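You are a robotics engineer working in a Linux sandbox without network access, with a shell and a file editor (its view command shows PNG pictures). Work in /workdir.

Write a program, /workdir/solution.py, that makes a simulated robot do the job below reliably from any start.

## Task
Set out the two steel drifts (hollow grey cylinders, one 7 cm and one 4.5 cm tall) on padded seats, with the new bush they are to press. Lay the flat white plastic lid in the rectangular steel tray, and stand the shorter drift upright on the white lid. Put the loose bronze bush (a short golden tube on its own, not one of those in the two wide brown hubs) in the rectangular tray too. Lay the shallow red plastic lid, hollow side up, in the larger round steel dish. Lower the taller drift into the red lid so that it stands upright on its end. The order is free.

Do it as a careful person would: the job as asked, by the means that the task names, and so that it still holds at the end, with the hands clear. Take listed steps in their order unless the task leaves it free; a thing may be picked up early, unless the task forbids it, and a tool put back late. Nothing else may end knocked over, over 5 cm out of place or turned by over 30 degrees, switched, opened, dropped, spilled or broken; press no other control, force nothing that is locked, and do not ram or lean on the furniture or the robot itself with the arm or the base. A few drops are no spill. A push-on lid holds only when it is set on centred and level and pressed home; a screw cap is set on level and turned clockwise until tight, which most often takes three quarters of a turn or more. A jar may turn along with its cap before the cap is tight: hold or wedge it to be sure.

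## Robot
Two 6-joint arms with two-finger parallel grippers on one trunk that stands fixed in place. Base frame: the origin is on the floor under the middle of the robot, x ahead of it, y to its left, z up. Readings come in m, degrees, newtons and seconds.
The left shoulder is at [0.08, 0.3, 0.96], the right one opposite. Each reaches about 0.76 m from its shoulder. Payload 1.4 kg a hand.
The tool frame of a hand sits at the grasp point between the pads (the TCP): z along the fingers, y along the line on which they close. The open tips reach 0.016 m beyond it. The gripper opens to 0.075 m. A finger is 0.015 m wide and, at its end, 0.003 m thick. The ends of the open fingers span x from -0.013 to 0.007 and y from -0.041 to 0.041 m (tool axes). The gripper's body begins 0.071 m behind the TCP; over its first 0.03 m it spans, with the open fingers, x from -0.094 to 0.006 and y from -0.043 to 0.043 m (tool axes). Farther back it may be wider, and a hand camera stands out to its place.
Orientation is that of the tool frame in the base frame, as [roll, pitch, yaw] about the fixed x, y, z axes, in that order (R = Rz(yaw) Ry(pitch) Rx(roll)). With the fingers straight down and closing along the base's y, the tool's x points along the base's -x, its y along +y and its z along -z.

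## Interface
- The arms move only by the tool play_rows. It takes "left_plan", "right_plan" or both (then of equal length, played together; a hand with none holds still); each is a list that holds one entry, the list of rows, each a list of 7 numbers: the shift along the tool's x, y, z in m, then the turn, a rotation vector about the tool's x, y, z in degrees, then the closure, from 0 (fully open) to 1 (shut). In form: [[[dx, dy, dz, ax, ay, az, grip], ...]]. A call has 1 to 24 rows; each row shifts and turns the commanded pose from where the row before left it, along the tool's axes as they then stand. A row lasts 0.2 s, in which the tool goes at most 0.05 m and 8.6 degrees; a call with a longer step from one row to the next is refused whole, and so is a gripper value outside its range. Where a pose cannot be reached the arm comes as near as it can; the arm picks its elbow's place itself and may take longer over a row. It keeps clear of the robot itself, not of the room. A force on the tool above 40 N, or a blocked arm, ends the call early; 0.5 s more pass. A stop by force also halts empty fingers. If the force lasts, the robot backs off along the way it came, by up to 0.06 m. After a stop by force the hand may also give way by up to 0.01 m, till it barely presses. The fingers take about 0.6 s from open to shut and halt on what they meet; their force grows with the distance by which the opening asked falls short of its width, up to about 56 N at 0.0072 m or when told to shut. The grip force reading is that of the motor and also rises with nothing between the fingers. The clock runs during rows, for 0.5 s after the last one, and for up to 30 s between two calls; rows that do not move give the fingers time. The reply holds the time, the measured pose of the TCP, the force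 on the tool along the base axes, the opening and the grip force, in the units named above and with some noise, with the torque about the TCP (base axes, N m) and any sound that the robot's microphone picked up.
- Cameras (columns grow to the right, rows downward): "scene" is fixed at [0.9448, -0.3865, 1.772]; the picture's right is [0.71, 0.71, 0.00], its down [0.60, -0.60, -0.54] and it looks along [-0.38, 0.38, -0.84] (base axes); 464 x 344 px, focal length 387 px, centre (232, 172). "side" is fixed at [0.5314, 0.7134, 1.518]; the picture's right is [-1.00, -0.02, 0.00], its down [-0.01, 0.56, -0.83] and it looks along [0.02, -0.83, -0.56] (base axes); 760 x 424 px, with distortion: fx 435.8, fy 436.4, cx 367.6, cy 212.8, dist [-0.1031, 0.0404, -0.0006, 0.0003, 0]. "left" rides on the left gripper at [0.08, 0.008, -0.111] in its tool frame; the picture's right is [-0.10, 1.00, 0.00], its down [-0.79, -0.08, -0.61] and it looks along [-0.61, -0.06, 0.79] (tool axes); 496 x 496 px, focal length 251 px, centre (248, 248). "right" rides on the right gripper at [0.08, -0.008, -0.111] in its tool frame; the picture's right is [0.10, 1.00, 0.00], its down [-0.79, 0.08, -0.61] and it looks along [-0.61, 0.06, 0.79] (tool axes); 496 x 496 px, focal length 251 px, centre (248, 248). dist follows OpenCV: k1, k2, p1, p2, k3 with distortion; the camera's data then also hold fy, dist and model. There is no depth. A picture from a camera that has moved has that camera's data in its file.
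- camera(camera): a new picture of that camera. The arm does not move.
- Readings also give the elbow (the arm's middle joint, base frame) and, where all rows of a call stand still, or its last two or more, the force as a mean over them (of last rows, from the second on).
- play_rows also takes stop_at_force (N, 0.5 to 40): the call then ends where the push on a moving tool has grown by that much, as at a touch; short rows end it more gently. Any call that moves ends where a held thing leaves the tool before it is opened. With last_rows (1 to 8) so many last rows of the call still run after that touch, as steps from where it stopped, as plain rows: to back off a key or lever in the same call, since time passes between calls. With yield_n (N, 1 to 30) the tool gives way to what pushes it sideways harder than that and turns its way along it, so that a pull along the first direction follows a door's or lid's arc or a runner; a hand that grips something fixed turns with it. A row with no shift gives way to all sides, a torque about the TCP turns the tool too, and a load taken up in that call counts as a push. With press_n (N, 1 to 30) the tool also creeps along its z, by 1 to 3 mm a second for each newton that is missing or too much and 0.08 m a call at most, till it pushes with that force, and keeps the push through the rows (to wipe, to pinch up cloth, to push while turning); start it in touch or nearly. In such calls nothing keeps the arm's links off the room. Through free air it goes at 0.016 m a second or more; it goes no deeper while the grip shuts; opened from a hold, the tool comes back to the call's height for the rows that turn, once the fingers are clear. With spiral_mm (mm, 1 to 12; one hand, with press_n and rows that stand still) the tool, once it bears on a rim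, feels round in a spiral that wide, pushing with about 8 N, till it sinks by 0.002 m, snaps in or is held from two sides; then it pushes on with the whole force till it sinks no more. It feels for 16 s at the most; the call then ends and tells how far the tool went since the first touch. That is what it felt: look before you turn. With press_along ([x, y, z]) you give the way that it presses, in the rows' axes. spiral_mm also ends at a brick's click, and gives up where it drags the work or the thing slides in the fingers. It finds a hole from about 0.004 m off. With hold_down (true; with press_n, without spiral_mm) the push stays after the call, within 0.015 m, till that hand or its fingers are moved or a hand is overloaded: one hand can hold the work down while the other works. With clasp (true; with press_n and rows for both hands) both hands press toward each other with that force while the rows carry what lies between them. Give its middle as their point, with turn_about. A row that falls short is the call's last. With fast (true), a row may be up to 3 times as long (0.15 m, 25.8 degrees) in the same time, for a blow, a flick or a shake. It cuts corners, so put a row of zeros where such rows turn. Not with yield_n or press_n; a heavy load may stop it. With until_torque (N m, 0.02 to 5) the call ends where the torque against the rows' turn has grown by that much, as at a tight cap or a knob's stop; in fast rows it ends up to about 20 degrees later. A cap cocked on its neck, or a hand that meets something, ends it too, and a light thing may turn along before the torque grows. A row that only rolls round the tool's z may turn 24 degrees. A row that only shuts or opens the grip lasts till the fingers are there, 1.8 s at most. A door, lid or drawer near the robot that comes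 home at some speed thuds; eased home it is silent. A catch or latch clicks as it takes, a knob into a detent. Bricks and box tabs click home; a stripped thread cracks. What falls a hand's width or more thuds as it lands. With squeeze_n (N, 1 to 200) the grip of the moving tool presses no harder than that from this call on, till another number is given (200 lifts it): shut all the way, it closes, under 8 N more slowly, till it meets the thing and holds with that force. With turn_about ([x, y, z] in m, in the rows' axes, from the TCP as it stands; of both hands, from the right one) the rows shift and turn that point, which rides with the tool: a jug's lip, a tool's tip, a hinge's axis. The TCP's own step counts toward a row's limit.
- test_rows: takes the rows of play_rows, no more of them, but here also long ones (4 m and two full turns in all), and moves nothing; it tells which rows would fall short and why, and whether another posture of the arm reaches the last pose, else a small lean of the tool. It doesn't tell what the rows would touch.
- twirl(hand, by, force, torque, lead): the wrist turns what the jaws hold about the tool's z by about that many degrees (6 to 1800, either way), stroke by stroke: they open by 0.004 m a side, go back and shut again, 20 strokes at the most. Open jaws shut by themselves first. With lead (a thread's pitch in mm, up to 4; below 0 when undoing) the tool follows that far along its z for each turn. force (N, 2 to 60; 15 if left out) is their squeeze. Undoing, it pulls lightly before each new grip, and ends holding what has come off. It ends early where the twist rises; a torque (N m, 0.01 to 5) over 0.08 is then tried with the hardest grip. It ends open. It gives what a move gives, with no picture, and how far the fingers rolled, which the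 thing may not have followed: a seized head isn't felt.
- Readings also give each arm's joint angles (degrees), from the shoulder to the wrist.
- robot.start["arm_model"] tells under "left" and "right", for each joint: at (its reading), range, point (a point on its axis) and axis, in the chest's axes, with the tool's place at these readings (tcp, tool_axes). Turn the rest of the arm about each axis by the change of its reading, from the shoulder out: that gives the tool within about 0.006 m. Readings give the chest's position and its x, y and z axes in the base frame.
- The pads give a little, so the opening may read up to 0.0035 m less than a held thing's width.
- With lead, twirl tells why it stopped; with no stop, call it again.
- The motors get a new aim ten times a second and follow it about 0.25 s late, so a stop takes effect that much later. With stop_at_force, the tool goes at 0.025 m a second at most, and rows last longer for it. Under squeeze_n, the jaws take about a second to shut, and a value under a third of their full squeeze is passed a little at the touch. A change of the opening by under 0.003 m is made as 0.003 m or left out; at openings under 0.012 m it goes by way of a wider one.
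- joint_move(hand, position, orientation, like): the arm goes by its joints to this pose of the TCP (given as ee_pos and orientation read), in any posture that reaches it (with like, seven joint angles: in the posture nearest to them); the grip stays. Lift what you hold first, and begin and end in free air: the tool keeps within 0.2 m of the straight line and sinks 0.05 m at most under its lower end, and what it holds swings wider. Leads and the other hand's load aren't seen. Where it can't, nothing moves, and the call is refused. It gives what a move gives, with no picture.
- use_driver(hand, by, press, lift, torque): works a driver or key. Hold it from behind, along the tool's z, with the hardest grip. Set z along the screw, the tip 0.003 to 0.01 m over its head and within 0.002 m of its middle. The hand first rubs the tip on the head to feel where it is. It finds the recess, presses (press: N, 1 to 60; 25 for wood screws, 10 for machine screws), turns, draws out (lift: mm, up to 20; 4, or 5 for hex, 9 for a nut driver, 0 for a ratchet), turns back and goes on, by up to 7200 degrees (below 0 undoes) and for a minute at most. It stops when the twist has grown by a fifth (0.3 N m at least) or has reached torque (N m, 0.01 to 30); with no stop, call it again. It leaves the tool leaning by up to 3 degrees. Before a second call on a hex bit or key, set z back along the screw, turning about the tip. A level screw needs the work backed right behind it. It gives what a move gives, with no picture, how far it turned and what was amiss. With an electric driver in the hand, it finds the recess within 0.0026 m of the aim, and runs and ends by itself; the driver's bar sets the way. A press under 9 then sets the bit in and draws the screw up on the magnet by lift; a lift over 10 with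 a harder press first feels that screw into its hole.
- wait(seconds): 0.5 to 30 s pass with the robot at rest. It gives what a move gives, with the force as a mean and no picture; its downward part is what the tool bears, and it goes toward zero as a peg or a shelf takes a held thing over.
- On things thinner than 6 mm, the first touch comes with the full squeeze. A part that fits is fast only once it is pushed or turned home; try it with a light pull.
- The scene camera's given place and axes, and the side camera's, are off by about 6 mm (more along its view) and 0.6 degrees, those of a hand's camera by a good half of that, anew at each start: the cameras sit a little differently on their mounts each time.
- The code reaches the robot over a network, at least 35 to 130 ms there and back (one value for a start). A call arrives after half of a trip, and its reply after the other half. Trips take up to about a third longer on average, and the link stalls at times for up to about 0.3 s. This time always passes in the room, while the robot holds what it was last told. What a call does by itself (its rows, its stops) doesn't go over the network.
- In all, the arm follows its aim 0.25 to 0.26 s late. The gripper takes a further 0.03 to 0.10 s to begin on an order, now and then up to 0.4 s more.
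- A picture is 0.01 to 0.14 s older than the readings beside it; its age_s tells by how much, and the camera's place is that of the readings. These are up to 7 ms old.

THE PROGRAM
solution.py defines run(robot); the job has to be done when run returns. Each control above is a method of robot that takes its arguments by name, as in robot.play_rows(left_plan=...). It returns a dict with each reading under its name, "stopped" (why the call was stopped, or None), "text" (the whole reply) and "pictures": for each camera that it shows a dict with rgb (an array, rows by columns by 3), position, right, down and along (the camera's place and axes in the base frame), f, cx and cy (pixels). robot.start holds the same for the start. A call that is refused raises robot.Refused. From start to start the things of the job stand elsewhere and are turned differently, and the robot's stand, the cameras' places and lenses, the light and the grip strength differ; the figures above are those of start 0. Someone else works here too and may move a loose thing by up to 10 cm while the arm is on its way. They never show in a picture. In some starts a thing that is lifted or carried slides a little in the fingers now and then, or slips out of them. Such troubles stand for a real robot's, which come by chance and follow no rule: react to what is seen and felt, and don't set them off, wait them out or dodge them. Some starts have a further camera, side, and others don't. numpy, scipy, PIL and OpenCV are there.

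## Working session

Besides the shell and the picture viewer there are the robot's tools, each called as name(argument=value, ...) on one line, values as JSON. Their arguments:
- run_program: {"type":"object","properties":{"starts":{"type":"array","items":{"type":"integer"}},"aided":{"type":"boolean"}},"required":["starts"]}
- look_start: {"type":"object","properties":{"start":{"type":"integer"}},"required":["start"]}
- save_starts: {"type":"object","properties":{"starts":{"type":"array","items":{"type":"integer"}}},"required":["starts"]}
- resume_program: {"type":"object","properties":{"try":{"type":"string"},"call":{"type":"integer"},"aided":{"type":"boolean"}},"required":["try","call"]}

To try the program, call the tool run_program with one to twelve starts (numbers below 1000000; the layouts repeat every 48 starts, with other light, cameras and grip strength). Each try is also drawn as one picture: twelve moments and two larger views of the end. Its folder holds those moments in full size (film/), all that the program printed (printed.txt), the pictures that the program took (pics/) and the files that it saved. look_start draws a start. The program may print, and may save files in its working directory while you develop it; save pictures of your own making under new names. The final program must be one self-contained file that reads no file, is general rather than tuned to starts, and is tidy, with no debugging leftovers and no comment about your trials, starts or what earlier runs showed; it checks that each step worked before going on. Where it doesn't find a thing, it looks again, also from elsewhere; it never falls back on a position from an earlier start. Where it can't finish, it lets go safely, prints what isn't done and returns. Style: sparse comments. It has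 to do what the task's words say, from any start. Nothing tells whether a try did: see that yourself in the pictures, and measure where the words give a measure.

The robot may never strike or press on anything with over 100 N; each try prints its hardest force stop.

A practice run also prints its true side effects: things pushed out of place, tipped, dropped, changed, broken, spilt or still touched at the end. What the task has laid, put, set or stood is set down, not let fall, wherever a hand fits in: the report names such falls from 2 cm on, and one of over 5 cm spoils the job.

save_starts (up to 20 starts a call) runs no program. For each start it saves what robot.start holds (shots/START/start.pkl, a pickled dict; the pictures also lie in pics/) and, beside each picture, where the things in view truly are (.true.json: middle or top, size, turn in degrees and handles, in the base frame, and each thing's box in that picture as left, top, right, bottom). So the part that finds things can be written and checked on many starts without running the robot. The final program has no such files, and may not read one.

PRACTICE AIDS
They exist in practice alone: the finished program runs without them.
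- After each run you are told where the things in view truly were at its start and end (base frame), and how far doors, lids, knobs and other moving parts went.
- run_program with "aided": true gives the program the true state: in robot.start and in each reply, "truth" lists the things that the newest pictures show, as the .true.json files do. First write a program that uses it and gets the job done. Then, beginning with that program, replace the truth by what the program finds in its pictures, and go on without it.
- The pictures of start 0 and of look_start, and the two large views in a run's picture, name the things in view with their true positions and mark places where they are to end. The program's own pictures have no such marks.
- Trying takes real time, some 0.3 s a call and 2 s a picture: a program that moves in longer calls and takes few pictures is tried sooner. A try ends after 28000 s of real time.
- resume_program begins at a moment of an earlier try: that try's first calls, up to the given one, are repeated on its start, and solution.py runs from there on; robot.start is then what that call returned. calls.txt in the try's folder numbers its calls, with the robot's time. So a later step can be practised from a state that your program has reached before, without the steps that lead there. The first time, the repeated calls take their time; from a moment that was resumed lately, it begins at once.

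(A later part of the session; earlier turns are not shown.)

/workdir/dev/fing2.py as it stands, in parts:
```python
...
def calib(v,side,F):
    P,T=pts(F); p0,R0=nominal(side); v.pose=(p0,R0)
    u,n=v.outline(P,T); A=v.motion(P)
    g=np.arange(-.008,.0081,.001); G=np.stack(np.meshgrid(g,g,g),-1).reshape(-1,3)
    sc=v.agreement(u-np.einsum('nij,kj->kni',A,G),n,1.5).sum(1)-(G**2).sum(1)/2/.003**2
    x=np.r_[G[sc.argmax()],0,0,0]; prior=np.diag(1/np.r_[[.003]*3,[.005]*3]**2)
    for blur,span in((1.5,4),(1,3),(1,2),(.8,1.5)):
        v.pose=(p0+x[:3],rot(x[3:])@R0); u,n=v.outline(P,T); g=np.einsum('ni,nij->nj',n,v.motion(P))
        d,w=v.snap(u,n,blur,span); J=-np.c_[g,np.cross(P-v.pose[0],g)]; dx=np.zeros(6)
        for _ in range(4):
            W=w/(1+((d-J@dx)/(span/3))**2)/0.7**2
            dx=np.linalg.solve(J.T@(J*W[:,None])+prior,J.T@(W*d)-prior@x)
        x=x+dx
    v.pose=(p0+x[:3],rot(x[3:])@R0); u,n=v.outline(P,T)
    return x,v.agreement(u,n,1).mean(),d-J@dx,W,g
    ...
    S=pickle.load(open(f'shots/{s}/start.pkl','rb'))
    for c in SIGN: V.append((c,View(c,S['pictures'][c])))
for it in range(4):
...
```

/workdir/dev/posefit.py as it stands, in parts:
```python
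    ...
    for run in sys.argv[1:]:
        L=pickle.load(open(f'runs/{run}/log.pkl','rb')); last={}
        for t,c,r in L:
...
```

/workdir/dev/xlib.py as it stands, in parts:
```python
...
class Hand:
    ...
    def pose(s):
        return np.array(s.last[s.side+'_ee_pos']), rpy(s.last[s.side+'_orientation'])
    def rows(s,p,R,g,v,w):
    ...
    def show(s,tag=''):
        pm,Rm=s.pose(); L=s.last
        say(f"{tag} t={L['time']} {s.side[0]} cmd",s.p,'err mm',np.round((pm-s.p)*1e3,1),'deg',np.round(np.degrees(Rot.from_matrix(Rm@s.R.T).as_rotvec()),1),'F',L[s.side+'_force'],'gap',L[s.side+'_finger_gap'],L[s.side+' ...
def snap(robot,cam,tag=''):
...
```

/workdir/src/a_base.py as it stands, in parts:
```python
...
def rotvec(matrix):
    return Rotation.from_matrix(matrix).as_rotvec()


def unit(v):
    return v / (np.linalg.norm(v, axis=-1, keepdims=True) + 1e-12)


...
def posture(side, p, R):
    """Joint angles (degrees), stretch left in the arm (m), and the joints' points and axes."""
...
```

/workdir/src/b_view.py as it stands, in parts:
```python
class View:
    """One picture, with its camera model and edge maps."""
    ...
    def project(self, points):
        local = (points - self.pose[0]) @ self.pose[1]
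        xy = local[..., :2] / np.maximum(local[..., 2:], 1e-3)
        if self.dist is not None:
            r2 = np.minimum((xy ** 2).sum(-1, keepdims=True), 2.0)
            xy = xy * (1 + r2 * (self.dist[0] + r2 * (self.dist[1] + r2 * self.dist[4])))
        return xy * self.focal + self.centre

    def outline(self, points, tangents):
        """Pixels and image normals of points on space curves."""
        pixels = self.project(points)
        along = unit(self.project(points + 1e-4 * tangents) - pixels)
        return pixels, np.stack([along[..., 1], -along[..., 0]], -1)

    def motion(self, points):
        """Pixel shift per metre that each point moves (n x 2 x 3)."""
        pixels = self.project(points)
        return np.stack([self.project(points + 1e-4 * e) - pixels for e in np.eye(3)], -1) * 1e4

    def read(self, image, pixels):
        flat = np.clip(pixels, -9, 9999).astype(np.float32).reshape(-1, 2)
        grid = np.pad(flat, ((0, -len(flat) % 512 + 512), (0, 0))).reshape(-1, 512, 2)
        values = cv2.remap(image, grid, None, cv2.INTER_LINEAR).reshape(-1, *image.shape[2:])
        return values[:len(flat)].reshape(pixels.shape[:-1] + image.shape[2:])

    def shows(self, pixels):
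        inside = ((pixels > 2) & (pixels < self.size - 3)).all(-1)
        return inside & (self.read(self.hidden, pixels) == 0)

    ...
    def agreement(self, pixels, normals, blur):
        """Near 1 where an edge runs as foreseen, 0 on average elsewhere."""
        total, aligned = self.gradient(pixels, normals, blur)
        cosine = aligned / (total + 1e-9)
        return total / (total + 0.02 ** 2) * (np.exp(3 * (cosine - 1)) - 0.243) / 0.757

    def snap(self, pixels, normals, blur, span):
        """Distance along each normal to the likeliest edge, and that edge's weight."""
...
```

View /workdir/dev/m.png

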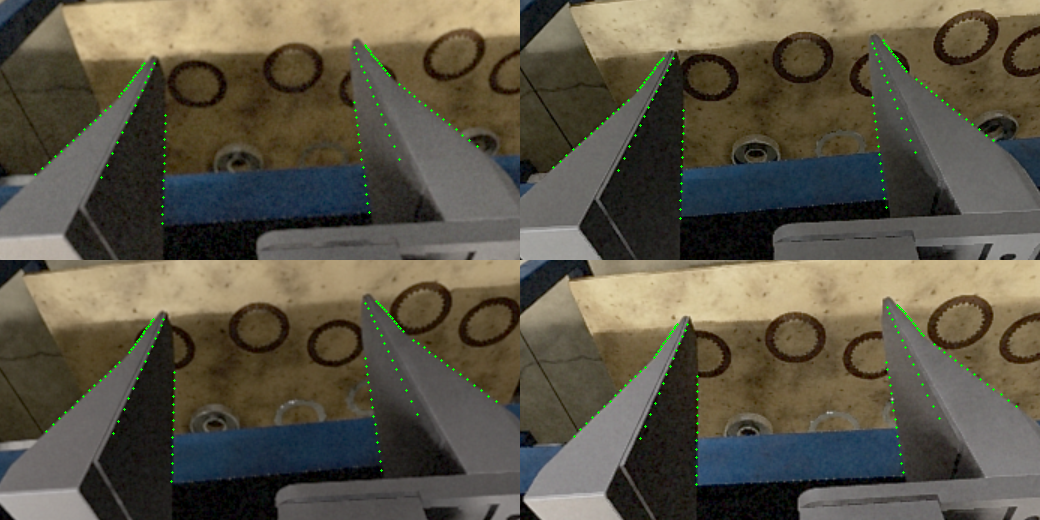

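```bash
cd /workdir
cat > src/c_shapes.py <<'E'
# Radius, height, and the rings (radius, height, part) that show as edges.
SHAPES = {
    "white lid": (0.0445, 0.005, [(0.0445, 0.005, "far"), (0.0445, 0.0, "near"), (0.040, 0.005, "far")]),
    "red lid": (0.034, 0.012, [(0.034, 0.012, "far"), (0.034, 0.012, "near"), (0.031, 0.0, "near")]),
    "short drift": (0.018, 0.045, [(0.018, 0.044, "far"), (0.018, 0.044, "near"), (0.012, 0.045, "far"),
                                   (0.012, 0.045, "near"), (0.018, 0.0, "near"), (0.018, 0.044, "sides")]),
    "tall drift": (0.016, 0.07, [(0.016, 0.069, "far"), (0.016, 0.069, "near"), (0.011, 0.07, "far"),
                                 (0.011, 0.07, "near"), (0.016, 0.0, "near"), (0.016, 0.069, "sides")]),
    "bush": (0.014, 0.02, [(0.014, 0.02, "far"), (0.011, 0.02, "far"), (0.011, 0.02, "near"),
                           (0.014, 0.0, "near"), (0.014, 0.02, "sides")]),
    "dish": (0.074, 0.042, [(0.074, 0.041, "far"), (0.074, 0.041, "near"), (0.064, 0.014, "floor"),
                            (0.064, 0.012, "near")]),
    "tray": (0.075, 0.056, [(0.075, 0.056, "far"), (0.075, 0.053, "near"), (0.070, 0.056, "far"),
                            (0.070, 0.056, "near"), (0.063, 0.0, "near")]),
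}
TRAY_EXTRA, TRAY_CORE = 0.02, 0.055

# Straight edges of a finger in the tool frame, y counted from the pad.
FINGER_EDGES = np.array([[[0.0059, 0.0, 0.0093], [0.0087, 0.0, -0.0477]],
                         [[-0.0153, 0.0, 0.0033], [-0.0382, 0.0, -0.0307]],
                         [[0.0058, 0.0042, 0.0103], [0.0058, 0.0078, -0.0097]],
                         [[0.0058, 0.0096, -0.0147], [0.0058, 0.0213, -0.0427]]])


def ring(name, radius, count):
    """Points and outward normals round a thing's footprint, in its own plane."""
    angles = (np.arange(count) + 0.5) * 2 * np.pi / count
    normals = np.column_stack([np.cos(angles), np.sin(angles), np.zeros(count)])
    if name != "tray":
        return radius * normals, normals
    core = np.array([TRAY_CORE, TRAY_CORE + TRAY_EXTRA, 0.0])
    nearest = np.clip(0.115 * normals / abs(normals).max(1, keepdims=True) * [0.7, 0.87, 0], -core, core)
    normals = unit(0.115 * normals / abs(normals).max(1, keepdims=True) * [0.7, 0.87, 0] - nearest)
    return nearest + (radius - TRAY_CORE) * normals, normals


def beyond_rim(name, local):
    """How far points, given in a thing's own frame, lie outside its rim."""
    if name != "tray":
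        return np.hypot(local[..., 0], local[..., 1]) - SHAPES[name][0]
    d = abs(local[..., :2]) - [TRAY_CORE, TRAY_CORE + TRAY_EXTRA]
    return np.linalg.norm(np.maximum(d, 0), axis=-1) + np.minimum(d.max(-1), 0) + TRAY_CORE - SHAPES[name][0]


def screened(name, points, eye):
    """Which points a thing's wall hides from the eye, all in the thing's own frame."""
    top = SHAPES[name][1]
    rise = np.maximum(eye[2] - points[:, 2], 1e-6)
    end = np.clip((top - points[:, 2]) / rise, 0, 1)
    rays = points + np.linspace(0, 1, 24)[:, None, None] * end[:, None] * (eye - points)
    outside = beyond_rim(name, rays)
    return (outside.min(0) < -0.001) & (outside.max(0) > -0.001)


def contour(name, eye):
    """Points, tangents and ring numbers of the edges seen from the eye, in the thing's own frame."""
    points, tangents, labels = [], [], []
    for label, (radius, height, part) in enumerate(SHAPES[name][2]):
        if part == "sides":
            angles = np.arctan2(eye[1], eye[0]) + np.array([-1, 1]) * np.arccos(min(1, radius / np.hypot(*eye[:2])))
            levels = np.arange(0.003, height, 0.004)
            p = np.array([[radius * np.cos(a), radius * np.sin(a), z] for a in angles for z in levels])
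            t = np.tile(UP, (len(p), 1))
        else:
            p, normals = ring(name, radius, 8 * int(2 + radius * 100))
            p, t = p + height * UP, np.cross(UP, normals)
            facing = (unit(eye - p) * normals).sum(1)
            keep = {"near": facing > 0, "far": facing <= 0, "floor": ~screened(name, p, eye)}[part]
            p, t = p[keep], t[keep]
        points.append(p)
        tangents.append(t)
        labels += [label] * len(p)
    return np.vstack(points), np.vstack(tangents), np.array(labels)


def finger_contour(gap):
    share = np.linspace(0, 1, 14)[:, None, None]
    points = (FINGER_EDGES[:, 0] * (1 - share) + FINGER_EDGES[:, 1] * share).reshape(-1, 3) + [0, gap / 2, 0]
    tangents = np.tile(unit(FINGER_EDGES[:, 1] - FINGER_EDGES[:, 0]), (14, 1))
    return np.vstack([points, points * [1, -1, 1]]), np.vstack([tangents, tangents * [1, -1, 1]])


def gripper_parts(gap):
    """Corner points of the two fingers and of the body, in the tool frame."""
    finger = np.array([[0.007, 0, 0.016], [0.007, 0.004, 0.016], [-0.013, 0, 0.016], [-0.013, 0.004, 0.016],
                       [0.007, 0.028, -0.05], [0.008, 0.028, -0.07], [0.008, 0, -0.07], [-0.06, 0, -0.06]])
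    finger = finger + [0, gap / 2, 0]
    body = np.array([[x, y, z] for x in (0.008, -0.094) for y in (-0.06, 0.06) for z in (-0.062, -0.12)])
    return finger, finger * [1, -1, 1], body


def settle(measure, x, information, passes):
    """Fit parameters to edges. `measure(x, blur, span)` gives offsets, weights and their Jacobian."""
    mean = np.zeros_like(x)
    for blur, span in passes:
        offsets, weights, J = measure(x, blur, span)
        step = np.zeros_like(x)
        for _ in range(5):
            w = weights / (1 + ((offsets - J @ step) / (span / 3)) ** 2)
            total = J.T @ (J * w[:, None]) + information
            step = np.linalg.solve(total, J.T @ (w * offsets) - information @ (x - mean))
        x = x + step
    return x, total


def calibrate_mount(view, mount, gap):
    """The hand camera's true place and axes in the tool frame, from the fingers in its picture."""
    points, tangents = finger_contour(gap)
    view.pose = mount
    pixels, normals = view.outline(points, tangents)
    shifts = np.mgrid[-9:10, -8:9, -9:10].reshape(3, -1).T * 0.001
    trial = pixels - np.einsum("nij,kj->kni", view.motion(points), shifts)
    merit = view.agreement(trial, normals, 1.5).sum(1) - 0.5 * (shifts ** 2).sum(1) / 0.003 ** 2

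    def measure(x, blur, span):
        view.pose = mount[0] + x[:3], rot(x[3:]) @ mount[1]
        pixels, normals = view.outline(points, tangents)
        g = np.einsum("ni,nij->nj", normals, view.motion(points))
        offsets, weights = view.snap(pixels, normals, blur, span)
        return offsets, 2 * weights, -np.hstack([g, np.cross(points - view.pose[0], g)])

    prior = np.diag(np.repeat([0.003, 0.005], 3) ** -2.0)
    x, _ = settle(measure, np.r_[shifts[merit.argmax()], 0, 0, 0], prior, [(1.5, 4), (1, 3), (1, 2), (0.8, 1.5)])
    return mount[0] + x[:3], rot(x[3:]) @ mount[1]


E
cat > src/d_world.py <<'E'
COARSE = [(2.0, 8), (1.5, 5), (1.0, 3), (1.0, 2)]


class World:
    """Gaussian estimate of where the things are and of how far each camera is off."""

    def __init__(self, start):
        self.slot, spread = {}, []
        fixed = [name for name in start["pictures"] if name not in SIGN]
        blocks = [(name, [0.1, 0.1, 0.1]) for name in SHAPES]
        blocks += [(name, [0.006] * 3 + [0.009] * 3) for name in fixed]
        blocks += [(side, [0.008, 0.005, 0.006, *np.radians([0.7, 0.7, 1.5, 3.5, 2.5, 2.5])]) for side in SIGN]
        for name, sigma in blocks:
            self.slot[name] = slice(len(spread), len(spread) + len(sigma))
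            spread += sigma
        self.fixed = fixed
        self.x, self.cov = np.zeros(len(spread)), np.diag(np.square(spread))
        self.level = {}
        self.told_mount, self.mount, self.last_seen = {}, {}, {}
        for side in SIGN:
            view = View(side, start["pictures"][side])
            p, R = reading(start, side)
            self.told_mount[side] = R.T @ (view.told[0] - p), R.T @ view.told[1]
            self.mount[side] = calibrate_mount(view, self.told_mount[side], start[side + "_finger_gap"])

    def frame(self, name, x=None):
        state = (self.x if x is None else x)[self.slot[name]]
        return np.r_[state[:2], self.level[name]], rot(UP * state[2])

    def place(self, name):
        return self.frame(name)[0]

    def assume(self, name, place, sigma, yaw=0.0):
        """Start the estimate of a thing afresh."""
        s = self.slot[name]
        self.x[s], self.level[name] = [place[0], place[1], yaw], place[2]
        self.cov[s, :] = self.cov[:, s] = 0
        self.cov[s, s] = np.diag([sigma ** 2, sigma ** 2, (sigma / 0.1) ** 2])

    def twist_map(self, side, p, R):
        """Shift and turn of the tool per unit of each of the arm's errors."""
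        _, _, points, axes = posture(side, p, R)
        shifts = np.vstack([np.cross(axes[1], UP), axes[1], UP, np.cross(axes, p - points)])
        return np.hstack([shifts, np.vstack([np.zeros((3, 3)), axes])]).T

    def true_tool(self, side, p, R, x=None):
        twist = self.twist_map(side, p, R) @ (self.x if x is None else x)[self.slot[side]]
        return p + twist[:3], rot(twist[3:]) @ R

    def read_tool(self, side, p, R):
        """The reading at which the tool truly has this pose."""
        q, Q = p, R
        for _ in range(4):
            twist = self.twist_map(side, q, Q) @ self.x[self.slot[side]]
            q, Q = p - twist[:3], rot(-twist[3:]) @ R
        return q, Q

    def told_tool(self, view):
        offset, axes = self.told_mount[view.name]
        R = view.told[1] @ axes.T
        return view.told[0] - R @ offset, R

    def aim(self, view, x):
        """Give the view its pose under the state x; return its pivot and twist map."""
        if view.name not in SIGN:
            error = x[self.slot[view.name]]
            view.pose = view.told[0] + error[:3], rot(error[3:]) @ view.told[1]
            return view.pose[0], np.eye(6)
        told = self.told_tool(view)
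        p, R = self.true_tool(view.name, *told, x)
        offset, axes = self.mount[view.name]
        view.pose = p + R @ offset, R @ axes
        return p, self.twist_map(view.name, *told)

    def edges(self, view, name, x):
        """Visible edge points of a thing: points, tangents, pixels, normals, ring numbers."""
        origin, axes = self.frame(name, x)
        eye = view.pose[0]
        points, tangents, labels = contour(name, (eye - origin) @ axes)
        points, tangents = origin + points @ axes.T, tangents @ axes.T
        pixels, normals = view.outline(points, tangents)
        keep = view.shows(pixels) & ((points - eye) @ view.pose[1][:, 2] > 0.02)
        for other in self.level:
            if other != name:
                o, A = self.frame(other, x)
                keep &= ~screened(other, (points - o) @ A, (eye - o) @ A)
        return points[keep], tangents[keep], pixels[keep], normals[keep], labels[keep]

    def fit(self, view, names, start, passes):
        def measure(step, blur, span):
            x = self.x + step
            pivot, twist = self.aim(view, x)
            offsets, weights, rows = [np.zeros(0)], [np.zeros(0)], [np.zeros((0, len(x)))]
            for name in names:
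                points, _, pixels, normals, _ = self.edges(view, name, x)
                if len(points) < 8:
                    continue
                g = np.einsum("ni,nij->nj", normals, view.motion(points))
                J = np.zeros((len(points), len(x)))
                J[:, self.slot[name]] = np.column_stack([g[:, :2], np.cross(points - self.frame(name, x)[0], g)[:, 2]])
                J[:, self.slot[view.name]] = -np.hstack([g, np.cross(points - pivot, g)]) @ twist
                d, w = view.snap(pixels, normals, blur, span)
                variance = 0.4 ** 2 + (g ** 2).sum(1) * 0.0005 ** 2
                offsets.append(d)
                weights.append(w / variance * min(1, 20 / len(points)))
                rows.append(J)
            return np.concatenate(offsets), np.concatenate(weights), np.vstack(rows)

        step, information = settle(measure, start, np.linalg.inv(self.cov), passes)
        return self.x + step, information

    def support(self, view, name, x):
        """Mean agreement of a thing's edges with the picture, and how many of them are in view."""
        self.aim(view, x)
        _, _, pixels, normals, _ = self.edges(view, name, x)
        return (view.agreement(pixels, normals, 1.0).mean() if len(pixels) else 0.0), len(pixels)

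    def starts(self, view, names):
        """Likely camera errors, by sampling the present uncertainty against the picture's edges."""
        pivot, twist = self.aim(view, self.x)
        s, rng = self.slot[view.name], np.random.default_rng(0)
        pixels, normals, shifts = [], [], []
        for name in names:
            points, _, u, n, _ = self.edges(view, name, self.x)
            A = view.motion(points)
            shift = np.zeros((len(points), 2, len(self.x)))
            shift[..., s] = -np.concatenate([A, np.cross((points - pivot)[:, None], A)], -1) @ twist
            shift[..., self.slot[name].start:self.slot[name].start + 2] = A[..., :2]
            pixels.append(u[::2])
            normals.append(n[::2])
            shifts.append(shift[::2])
        pixels, normals, shifts = (np.concatenate(a) for a in (pixels, normals, shifts))
        root = np.linalg.cholesky(self.cov)
        shifts = shifts.reshape(-1, len(self.x)) @ root
        _, size, basis = np.linalg.svd(shifts, full_matrices=False)
        size = size[:8] / np.sqrt(len(pixels))
        basis = basis[:8]
        shifts = (shifts @ basis.T).astype(np.float32)
        z = rng.normal(size=(int(np.clip(12 * size[0] * size[1], 300, 9000)), len(basis))) * np.clip(size / 4, 0, 1.3)
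        for blur, jitter in ((3.0, 3.0), (2.0, 1.5), (1.5, 0.0)):
            trial = pixels + (z.astype(np.float32) @ shifts.T).reshape(len(z), -1, 2)
            merit = 0.7 * view.agreement(trial, normals, blur).sum(1) - 0.5 * (z ** 2).sum(1)
            z = z[np.argsort(-merit)[:40]]
            if jitter:
                z = np.vstack([z] + [z + rng.normal(size=z.shape) * np.minimum(jitter / size, 0.7) for _ in range(30)])
        picks = []
        for candidate in z:
            if all(np.linalg.norm((candidate - p) * size) > 4 for p in picks):
                picks.append(candidate)
        return [root @ basis.T @ p for p in picks[:3]]

    def drift(self, view):
        """An arm's error changes a little with every move."""
        p, R = self.told_tool(view)
        last_p, last_R = self.last_seen.get(view.name, (p, R))
        self.last_seen[view.name] = p, R
        way = np.linalg.norm(p - last_p) + 0.15 * np.linalg.norm(rotvec(R @ last_R.T))
        sigma = np.r_[[0.0007 + 0.008 * way] * 3, 0, 0, 0, [0.002 + 0.02 * way] * 3]
        s = self.slot[view.name]
        self.cov[s, s] += np.diag(sigma ** 2)

    def update(self, view, names=None):
        """Fold a picture into the estimate; return each thing's support in it."""
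        if view.name in SIGN:
            self.drift(view)
        names = [n for n in (names or self.level) if self.support(view, n, self.x)[1] >= 8]
        if not names:
            return {}
        prior, best = np.linalg.inv(self.cov), None
        for start in self.starts(view, names):
            x, information = self.fit(view, names, start, COARSE[1:])
            found = {n: self.support(view, n, x) for n in names}
            merit = 0.35 * sum(a * n for a, n in found.values()) - 0.5 * (x - self.x) @ prior @ (x - self.x)
            if best is None or merit > best[0]:
                best = merit, x, information, found
        _, self.x, information, found = best
        self.cov = np.linalg.inv(information)
        self.aim(view, self.x)
        return found

    def mask_hand(self, view, gap):
        view.pose = self.mount[view.name]
        for part in gripper_parts(gap):
            hide(view, part)


def hide(view, points, margin=3):
    hull = cv2.convexHull(np.clip(view.project(points), -3000, 3000).astype(np.int32))
    cv2.fillConvexPoly(view.hidden, hull, 255)
    cv2.polylines(view.hidden, [hull], True, 255, 2 * margin)


def reading(reply, side):
    R = Rotation.from_euler("xyz", reply[side + "_orientation"], degrees=True).as_matrix()
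    return np.array(reply[side + "_ee_pos"], float), R


E
cat > dev/load.py <<'E'
import glob,pickle,json,time,sys,os
for f in sorted(glob.glob('/workdir/src/*.py')): exec(compile(open(f).read(),f,'exec'))
exec(open('/workdir/dev/tr.py').read())
def overlay(w,view,k=1,names=None):
    im=cv2.resize(view.rgb[:,:,::-1],None,fx=k,fy=k,interpolation=cv2.INTER_CUBIC)
    for n in names or w.level:
        for u in w.edges(view,n,w.x)[2]: cv2.circle(im,tuple(np.int32((u+.5)*k)),1,(0,255,0),-1)
    return im
def save(ims,cols,f='/workdir/dev/m.png'):
    ims=list(ims); h=max(i.shape[0] for i in ims); w=max(i.shape[1] for i in ims)
    ims=[cv2.copyMakeBorder(i,0,h-i.shape[0],0,w-i.shape[1],0) for i in ims]
    while len(ims)%cols: ims.append(np.zeros_like(ims[0]))
    cv2.imwrite(f,np.vstack([np.hstack(ims[i:i+cols]) for i in range(0,len(ims),cols)]))
def start(s): return pickle.load(open(f'/workdir/shots/{s}/start.pkl','rb'))
E
cat > dev/tr.py <<'E'
np.set_printoptions(precision=4, suppress=True, linewidth=200)
def truths(T):
    out={}
    for t in T:
        if 'centre' not in t or 'size' not in t: continue
        n={'tub lid':'white lid','red lid':'red lid','spare bronze bush':'bush','steel parts dish':'dish','steel parts tray':'tray'}.get(t['name'])
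        if t['name']=='bush drift': n='tall drift' if max(t['size'])>0.06 else 'short drift'
        if n: out[n]=(np.r_[t['centre'][:2],t['foot_top_z'][0]],np.radians((t.get('yaw',0)+180)%180-90) if n=='tray' else 0.0,t.get('tilt'),np.array(t['centre']))
    return out
E
cat > dev/dims.py <<'E'
from load import *
acc={}; ims=[]
for run in ['005_start0','005_start6','005_start12','005_start16','006_start0']:
    S=start(int(run.split('start')[1])); w=World(S)
    for t,c,r in pickle.load(open(f'runs/{run}/log.pkl','rb')):
        if c not in SIGN: continue
        for n,(p,y,*_) in truths(r['truth']).items(): w.assume(n,p,0.0004,y)
        v=View(c,r['pictures'][c]); w.mask_hand(v,0.075); t0=time.time(); f=w.update(v)
        p,R=w.told_tool(v); P,Q=w.true_tool(c,p,R); y=R[:,1]; B=np.c_[np.cross(y,UP),y,UP]
        if len(sys.argv)>1 and run[4:] in sys.argv[1:]: print(run[4:],c[0],'e%.0f'%(posture(c,p,R)[0][2]-ELBOW_ZERO),'slack %.1f %.1f'%(posture(c,p,R)[1]*1e3,posture(c,P,Q)[1]*1e3),np.round(B.T@(P-p)*1e3,1),np.round(np.degrees(B.T@rotvec(Q@R.T)),1),' '.join('%s%.2f'%(k[0],a) for k,(a,m) in f.items()),'%.1fs'%(time.time()-t0))
        ims.append(overlay(w,v)[:280,48:448])
        for n in f:
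            if f[n][0]<0.3: continue
            P,T,u,nn,lab=w.edges(v,n,w.x); g=np.einsum('ni,nij->nj',nn,v.motion(P)); d,wt=v.snap(u,nn,1,3); ag=v.agreement(u,nn,1)
            out=np.cross(T,UP); sd=abs(T[:,2])>.5; out[sd]=unit((P[sd]-w.place(n))*[1,1,0])
            for l in set(lab): m=lab==l; acc.setdefault((n,l),[]).append(np.c_[(g*out).sum(1),g[:,2],d,wt,ag][m])
for (n,l),a in sorted(acc.items()):
    a=np.vstack(a); x=np.zeros(2)
    for _ in range(10):
        W=a[:,3]/(1+((a[:,2]-a[:,:2]@x)/.7)**2); x=np.linalg.solve(a[:,:2].T@(a[:,:2]*W[:,None])+np.eye(2)*1e5,a[:,:2].T@(W*a[:,2]))
    print(n,SHAPES[n][2][l],len(a),'dr,dz mm',np.round(x*1e3,2),'inl %.2f agree %.2f'%(W.mean(),a[:,4].mean()))
save([ims[i] for i in (1,5,11,16,19,24,29,42)],4)
E
rm -f dev/m.png; time python3 dev/dims.py start6
```

```text
start6 l e93 slack 159.7 154.2 [-0.2  3.1 -2.6] [2.5 1.8 1.6] w0.74 s0.46 b0.15 r0.75 t0.51 d0.45 t0.43 0.3s
start6 l e70 slack 92.5 86.0 [-0.5  1.7 -2.5] [2.4 2.  1.6] w0.61 s0.53 b0.35 r0.78 t0.58 d0.48 t0.55 0.2s
start6 l e57 slack 62.2 55.1 [ 0.3  1.2 -3. ] [2.3 2.  1.6] s0.62 b0.58 r0.86 t0.49 d0.49 t0.56 0.2s
start6 l e92 slack 157.8 151.4 [ 1.6  1.5 -5.2] [1.5 2.  2.1] s0.55 b0.44 r0.87 t0.43 d0.50 t0.70 0.2s
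start6 l e72 slack 99.6 93.5 [ 1.7  1.3 -6.6] [1.4 2.  2.2] s0.51 r0.69 t0.43 d0.50 t0.71 0.1s
start6 l e60 slack 68.3 61.7 [ 2.3  1.3 -7.2] [1.3 2.  2.2] t0.37 d0.52 t0.65 0.1s
start6 l e51 slack 51.0 44.0 [ 3.2  0.9 -8.1] [1.3 2.  2.2] d0.55 t0.65 0.1s
start6 l e45 slack 39.9 32.7 [ 3.6  0.5 -8.6] [1.3 2.  2.2] d0.55 t0.68 0.1s
start6 l e42 slack 34.2 27.2 [ 3.7  0.7 -9. ] [1.3 2.  2.2] d0.55 t0.67 0.1s
start6 r e93 slack 159.9 158.3 [-4.  -0.4 -0.5] [-1.4  1.2 -0.2] w0.74 s0.58 b0.28 r0.56 t0.31 d0.15 t0.56 0.2s
start6 r e69 slack 90.6 87.5 [-3.  -1.3 -0.2] [-1.5  1.3 -0.2] w0.56 s0.56 b0.55 r0.59 d0.50 t0.62 0.2s
start6 r e57 slack 61.6 57.6 [-2.7 -1.5  0. ] [-1.5  1.5 -0.2] w0.66 s0.64 b0.72 d0.48 t0.67 0.2s
start6 r e92 slack 158.9 155.5 [-2.1 -1.5 -1.6] [-1.5  1.4 -0.6] w0.68 s0.52 b0.57 d0.40 t0.53 0.2s
start6 r e73 slack 100.7 96.1 [-1.2 -2.3 -1.4] [-1.8  1.6 -0.5] s0.70 b0.84 d0.40 t0.55 0.2s
start6 r e60 slack 68.1 63.4 [-0.7 -1.7 -2.1] [-1.7  1.6 -0.4] s0.72 d0.43 t0.59 0.1s
start6 r e52 slack 51.3 45.9 [-0.3 -2.2 -2.2] [-1.8  1.7 -0.4] s0.70 d0.42 t0.53 0.1s
start6 r e45 slack 39.8 34.2 [-0.4 -2.  -2.1] [-1.7  1.8 -0.3] d0.48 t0.53 0.1s
start6 r e41 slack 33.0 27.4 [-0.7 -2.1 -2. ] [-1.7  1.8 -0.3] d0.47 t0.53 0.1s
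bush (0.014, 0.02, 'far') 362 dr,dz mm [-0.24 -0.24] inl 0.51 agree 0.54
bush (0.011, 0.02, 'far') 363 dr,dz mm [ 0.23 -1.28] inl 0.47 agree 0.47
bush (0.011, 0.02, 'near') 336 dr,dz mm [-0.   -0.14] inl 0.68 agree 0.64
bush (0.014, 0.0, 'near') 295 dr,dz mm [-0.09 -0.08] inl 0.61 agree 0.48
bush (0.014, 0.02, 'sides') 273 dr,dz mm [-0.03  0.  ] inl 0.57 agree 0.53
dish (0.074, 0.041, 'far') 3043 dr,dz mm [-0.08  0.79] inl 0.61 agree 0.62
dish (0.074, 0.041, 'near') 2152 dr,dz mm [-0.2  -0.34] inl 0.48 agree 0.48
dish (0.064, 0.014, 'floor') 1518 dr,dz mm [ 0.13 -1.84] inl 0.41 agree 0.18
dish (0.064, 0.012, 'near') 1629 dr,dz mm [-0.47 -0.72] inl 0.50 agree 0.41
red lid (0.034, 0.012, 'far') 452 dr,dz mm [-0.19  0.02] inl 0.67 agree 0.81
red lid (0.034, 0.012, 'near') 379 dr,dz mm [-0.8  -0.69] inl 0.53 agree 0.70
red lid (0.031, 0.0, 'near') 373 dr,dz mm [-0.23  1.47] inl 0.54 agree 0.76
short drift (0.018, 0.044, 'far') 527 dr,dz mm [0.49 0.11] inl 0.38 agree 0.33
short drift (0.018, 0.044, 'near') 477 dr,dz mm [-0.66 -0.2 ] inl 0.58 agree 0.49
short drift (0.012, 0.045, 'far') 511 dr,dz mm [ 0.96 -1.29] inl 0.65 agree 0.49
short drift (0.012, 0.045, 'near') 475 dr,dz mm [0.92 0.33] inl 0.77 agree 0.71
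short drift (0.018, 0.0, 'near') 473 dr,dz mm [-0.55  0.04] inl 0.69 agree 0.72
short drift (0.018, 0.044, 'sides') 957 dr,dz mm [-0.18  0.  ] inl 0.62 agree 0.68
tall drift (0.016, 0.069, 'far') 372 dr,dz mm [ 0.26 -0.48] inl 0.34 agree 0.34
tall drift (0.016, 0.069, 'near') 305 dr,dz mm [-0.35  0.74] inl 0.34 agree 0.16
tall drift (0.011, 0.07, 'far') 365 dr,dz mm [ 0.49 -0.31] inl 0.54 agree 0.56
tall drift (0.011, 0.07, 'near') 323 dr,dz mm [0.19 0.76] inl 0.53 agree 0.62
tall drift (0.016, 0.0, 'near') 250 dr,dz mm [-0.27  0.64] inl 0.58 agree 0.55
tall drift (0.016, 0.069, 'sides') 833 dr,dz mm [-0.15  0.  ] inl 0.56 agree 0.60
tray (0.075, 0.056, 'far') 3328 dr,dz mm [ 0.41 -0.43] inl 0.67 agree 0.83
tray (0.075, 0.053, 'near') 1858 dr,dz mm [0.56 0.65] inl 0.45 agree 0.55
tray (0.07, 0.056, 'far') 3344 dr,dz mm [-0.5   0.58] inl 0.59 agree 0.72
tray (0.07, 0.056, 'near') 1903 dr,dz mm [-0.52 -1.52] inl 0.33 agree 0.26
tray (0.063, 0.0, 'near') 1432 dr,dz mm [0.57 0.45] inl 0.44 agree 0.56
white lid (0.0445, 0.005, 'far') 621 dr,dz mm [0.23 0.13] inl 0.72 agree 0.87
white lid (0.0445, 0.0, 'near') 420 dr,dz mm [-0.01 -0.37] inl 0.51 agree 0.64
white lid (0.04, 0.005, 'far') 617 dr,dz mm [-0.45  1.4 ] inl 0.36 agree 0.52
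real	0m18.698s
user	0m34.097s
sys	0m0.529s
```

```bash
cd /workdir; python3 - <<'E'
s=open('src/c_shapes.py').read()
a=s.index('SHAPES = {'); b=s.index('TRAY_EXTRA, TRAY_CORE')
s=s[:a]+'''SHAPES = {
    "white lid": (0.0445, 0.005, [(0.0445, 0.005, "far"), (0.0445, 0.0, "near"), (0.040, 0.005, "far")]),
    "red lid": (0.034, 0.012, [(0.034, 0.012, "far"), (0.033, 0.0115, "near"), (0.030, 0.0005, "near")]),
    "short drift": (0.018, 0.045, [(0.018, 0.044, "far"), (0.0175, 0.044, "near"), (0.013, 0.044, "far"),
                                   (0.013, 0.045, "near"), (0.0175, 0.0, "near"), (0.018, 0.044, "sides")]),
    "tall drift": (0.016, 0.07, [(0.016, 0.069, "far"), (0.0155, 0.069, "near"), (0.0113, 0.069, "far"),
                                 (0.0113, 0.07, "near"), (0.0155, 0.0, "near"), (0.016, 0.069, "sides")]),
    "bush": (0.014, 0.02, [(0.014, 0.0197, "far"), (0.011, 0.019, "far"), (0.011, 0.02, "near"),
                           (0.014, 0.0, "near"), (0.014, 0.02, "sides")]),
    "dish": (0.074, 0.042, [(0.074, 0.042, "far"), (0.074, 0.0405, "near"), (0.063, 0.012, "floor"),
                            (0.063, 0.011, "near")]),
    "tray": (0.075, 0.056, [(0.075, 0.056, "far"), (0.075, 0.053, "near"), (0.070, 0.056, "far"),
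                            (0.070, 0.056, "near"), (0.063, 0.0, "near")]),
}
'''+s[b:]
open('src/c_shapes.py','w').write(s)
E
rm -f dev/m.png; python3 dev/dims.py start0 start12 | cut -c1-100 | awk 'NR<=36 && NR%2==1 || NR>36 && NR<=48 || NR>60'
```

```text
start0 l e92 slack 158.2 145.2 [ -2.7   8.  -16.5] [-1.   6.3  0.8] w0.69 s0.00 b0.20 r0.74 t0.52 d0
start0 l e56 slack 61.2 43.9 [ -2.3  10.2 -17. ] [-1.1  6.6  0.5] w0.63 s0.60 b0.33 r0.86 t0.63 d0.4
start0 l e72 slack 98.9 80.3 [  4.7  10.  -25. ] [-1.   6.7 -0.1] s0.65 b0.60 r0.88 t0.50 d0.54 t0.6
start0 l e51 slack 49.8 31.1 [  4.2  11.7 -26.5] [-1.   6.8 -0.1] s0.68 r0.75 t0.17 d0.55 t0.66 0.1s
start0 l e41 slack 32.4 14.1 [  3.3  12.2 -27.4] [-1.1  6.8 -0.1] s0.66 t0.10 d0.60 t0.70 0.1s
start0 r e70 slack 93.8 99.9 [-3.   1.8  5.2] [ 1.8 -1.6 -3.6] w0.67 s0.54 b0.66 r0.21 d0.44 t0.64 0
start0 r e92 slack 159.1 164.5 [-3.8  1.2  6.6] [ 2.8 -1.6 -2.7] w0.63 s0.56 b0.65 d0.56 t0.56 0.1s
start0 r e58 slack 65.1 71.7 [-3.5  3.1  5.4] [ 2.6 -1.6 -2.5] d0.54 t0.64 0.1s
start0 r e44 slack 38.0 44.9 [-3.5  2.7  5.1] [ 2.6 -1.6 -2.5] d0.44 t0.67 0.1s
start12 l e93 slack 160.9 150.1 [-0.9  3.3 -8.5] [ 0.4  4.2 -0.3] w0.61 s0.43 b0.16 r0.78 t0.71 d0.5
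start12 l e57 slack 63.5 50.8 [  0.4   5.2 -10.1] [ 0.3  4.2 -0.8] w0.42 s0.52 b0.51 r0.86 t0.66 d0.
start12 l e72 slack 99.7 88.3 [  3.7   5.2 -16. ] [ 0.6  4.1 -0.8] s0.77 r0.77 t0.70 d0.55 t0.66 0.2
start12 l e51 slack 51.0 39.2 [  3.8   5.2 -17. ] [ 0.5  4.1 -0.8] d0.60 t0.69 0.1s
start12 l e42 slack 33.6 21.4 [  4.6   5.4 -17.8] [ 0.6  4.1 -0.8] d0.65 t0.71 0.1s
start12 r e69 slack 91.8 85.2 [-0.1 -0.9 -3.6] [-3.   2.1  1.5] w0.64 s0.69 b0.73 t0.51 d0.49 t0.60 
start12 r e92 slack 158.8 152.4 [ 0.6 -1.6 -5.1] [-3.2  2.2  0.3] w0.56 s0.59 b0.67 t0.52 d0.36 t0.5
start12 r e60 slack 68.6 61.9 [ 0.3 -1.5 -5.8] [-3.4  2.4  0.2] s0.81 d0.50 t0.61 0.1s
start12 r e45 slack 40.0 33.8 [-0.5 -0.8 -6.4] [-3.4  2.5  0.2] d0.53 t0.62 0.1s
start0 l e79 slack 118.6 101.6 [  3.7   8.9 -23.7] [-0.8  6.7  0.5] s0.59 b0.37 r0.81 t0.28 d0.49 t0
start0 l e50 slack 48.8 30.9 [  4.3  11.2 -26.3] [-0.8  6.7  0.2] s0.79 r0.75 t0.37 d0.54 t0.64 0.2s
start0 l e35 slack 24.3 7.4 [  3.   11.1 -28.1] [-1.   6.8  0.2] s0.76 d0.57 t0.67 0.1s
start0 l e28 slack 14.9 -1.0 [  2.1  11.5 -29.4] [-1.   6.9  0.2] d0.59 t0.69 0.1s
start0 l e22 slack 9.1 -5.1 [  0.3  11.9 -30.9] [-1.1  7.   0.2] d0.59 t0.73 0.1s
start0 l e16 slack 5.1 -6.7 [ -2.2  11.6 -34.9] [-1.1  7.4  0.1] d0.38 t0.75 0.1s
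start0 l e15 slack 4.4 -7.6 [ -4.2  10.8 -26.6] [-1.9  6.5  0.3] s0.16 t0.04 d0.32 t0.63 0.2s
start0 l e16 slack 5.2 -4.8 [ -6.6  11.7 -32.1] [-1.5  7.2  0.2] s0.16 t-0.01 d0.37 t0.73 0.2s
start0 l e16 slack 5.3 -4.2 [ -7.3  10.1 -27.8] [-1.6  6.7  0.1] s0.22 r0.11 t0.11 d0.53 t0.69 0.2s
start0 l e29 slack 16.2 6.2 [ -7.    9.7 -28. ] [-1.6  6.8  0.1] s0.03 r-0.01 t0.02 d0.03 t-0.01 0.2
start0 l e30 slack 17.4 4.5 [ -3.6  13.5 -27.8] [-1.1  6.8  0.3] s0.62 t0.41 d0.55 t0.56 0.2s
start0 l e81 slack 122.3 102.7 [  5.2   8.3 -14.6] [-0.9  5.6 -0.2] w0.63 s0.50 b0.28 r0.83 t0.56 d0
bush (0.014, 0.0197, 'far') 374 dr,dz mm [-0.33 -0.04] inl 0.54 agree 0.55
bush (0.011, 0.019, 'far') 375 dr,dz mm [ 0.21 -0.87] inl 0.62 agree 0.56
bush (0.011, 0.02, 'near') 349 dr,dz mm [-0.03 -0.2 ] inl 0.73 agree 0.64
bush (0.014, 0.0, 'near') 307 dr,dz mm [-0.21 -0.2 ] inl 0.63 agree 0.50
bush (0.014, 0.02, 'sides') 284 dr,dz mm [-0.09  0.  ] inl 0.60 agree 0.54
dish (0.074, 0.042, 'far') 3072 dr,dz mm [-0.01  0.04] inl 0.64 agree 0.64
dish (0.074, 0.0405, 'near') 2164 dr,dz mm [-0.01 -0.07] inl 0.50 agree 0.49
dish (0.063, 0.012, 'floor') 1351 dr,dz mm [ 1.47 -0.16] inl 0.44 agree 0.35
dish (0.063, 0.011, 'near') 1614 dr,dz mm [ 0.39 -0.03] inl 0.52 agree 0.43
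red lid (0.034, 0.012, 'far') 451 dr,dz mm [-0.53  0.13] inl 0.68 agree 0.83
red lid (0.033, 0.0115, 'near') 376 dr,dz mm [-0.47 -0.78] inl 0.60 agree 0.76
red lid (0.03, 0.0005, 'near') 374 dr,dz mm [-0.34  0.37] inl 0.70 agree 0.79
short drift (0.018, 0.044, 'far') 526 dr,dz mm [0.25 0.15] inl 0.39 agree 0.36
short drift (0.0175, 0.044, 'near') 471 dr,dz mm [-0.27 -0.41] inl 0.60 agree 0.50
short drift (0.013, 0.044, 'far') 515 dr,dz mm [ 0.49 -0.62] inl 0.67 agree 0.52
short drift (0.013, 0.045, 'near') 475 dr,dz mm [0.3  0.24] inl 0.75 agree 0.70
short drift (0.0175, 0.0, 'near') 473 dr,dz mm [-0.09 -0.05] inl 0.70 agree 0.70
short drift (0.018, 0.044, 'sides') 948 dr,dz mm [-0.23 -0.  ] inl 0.63 agree 0.68
tall drift (0.016, 0.069, 'far') 363 dr,dz mm [-0.03  0.21] inl 0.29 agree 0.42
tall drift (0.0155, 0.069, 'near') 301 dr,dz mm [0.05 0.36] inl 0.48 agree 0.42
tall drift (0.0113, 0.069, 'far') 353 dr,dz mm [0.07 0.24] inl 0.55 agree 0.45
tall drift (0.0113, 0.07, 'near') 313 dr,dz mm [0.12 0.44] inl 0.56 agree 0.70
tall drift (0.0155, 0.0, 'near') 238 dr,dz mm [0.18 0.59] inl 0.64 agree 0.61
tall drift (0.016, 0.069, 'sides') 809 dr,dz mm [-0.1  0. ] inl 0.57 agree 0.60
tray (0.075, 0.056, 'far') 3316 dr,dz mm [ 0.75 -0.45] inl 0.64 agree 0.82
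tray (0.075, 0.053, 'near') 1860 dr,dz mm [1.01 0.76] inl 0.49 agree 0.59
tray (0.07, 0.056, 'far') 3343 dr,dz mm [-0.31  0.55] inl 0.63 agree 0.76
tray (0.07, 0.056, 'near') 1910 dr,dz mm [-0.53 -1.7 ] inl 0.30 agree 0.22
tray (0.063, 0.0, 'near') 1441 dr,dz mm [0.62 0.55] inl 0.45 agree 0.57
white lid (0.0445, 0.005, 'far') 622 dr,dz mm [0.26 0.15] inl 0.75 agree 0.89
white lid (0.0445, 0.0, 'near') 416 dr,dz mm [-0.19 -0.41] inl 0.53 agree 0.64
white lid (0.04, 0.005, 'far') 618 dr,dz mm [-0.49  1.28] inl 0.33 agree 0.49
```

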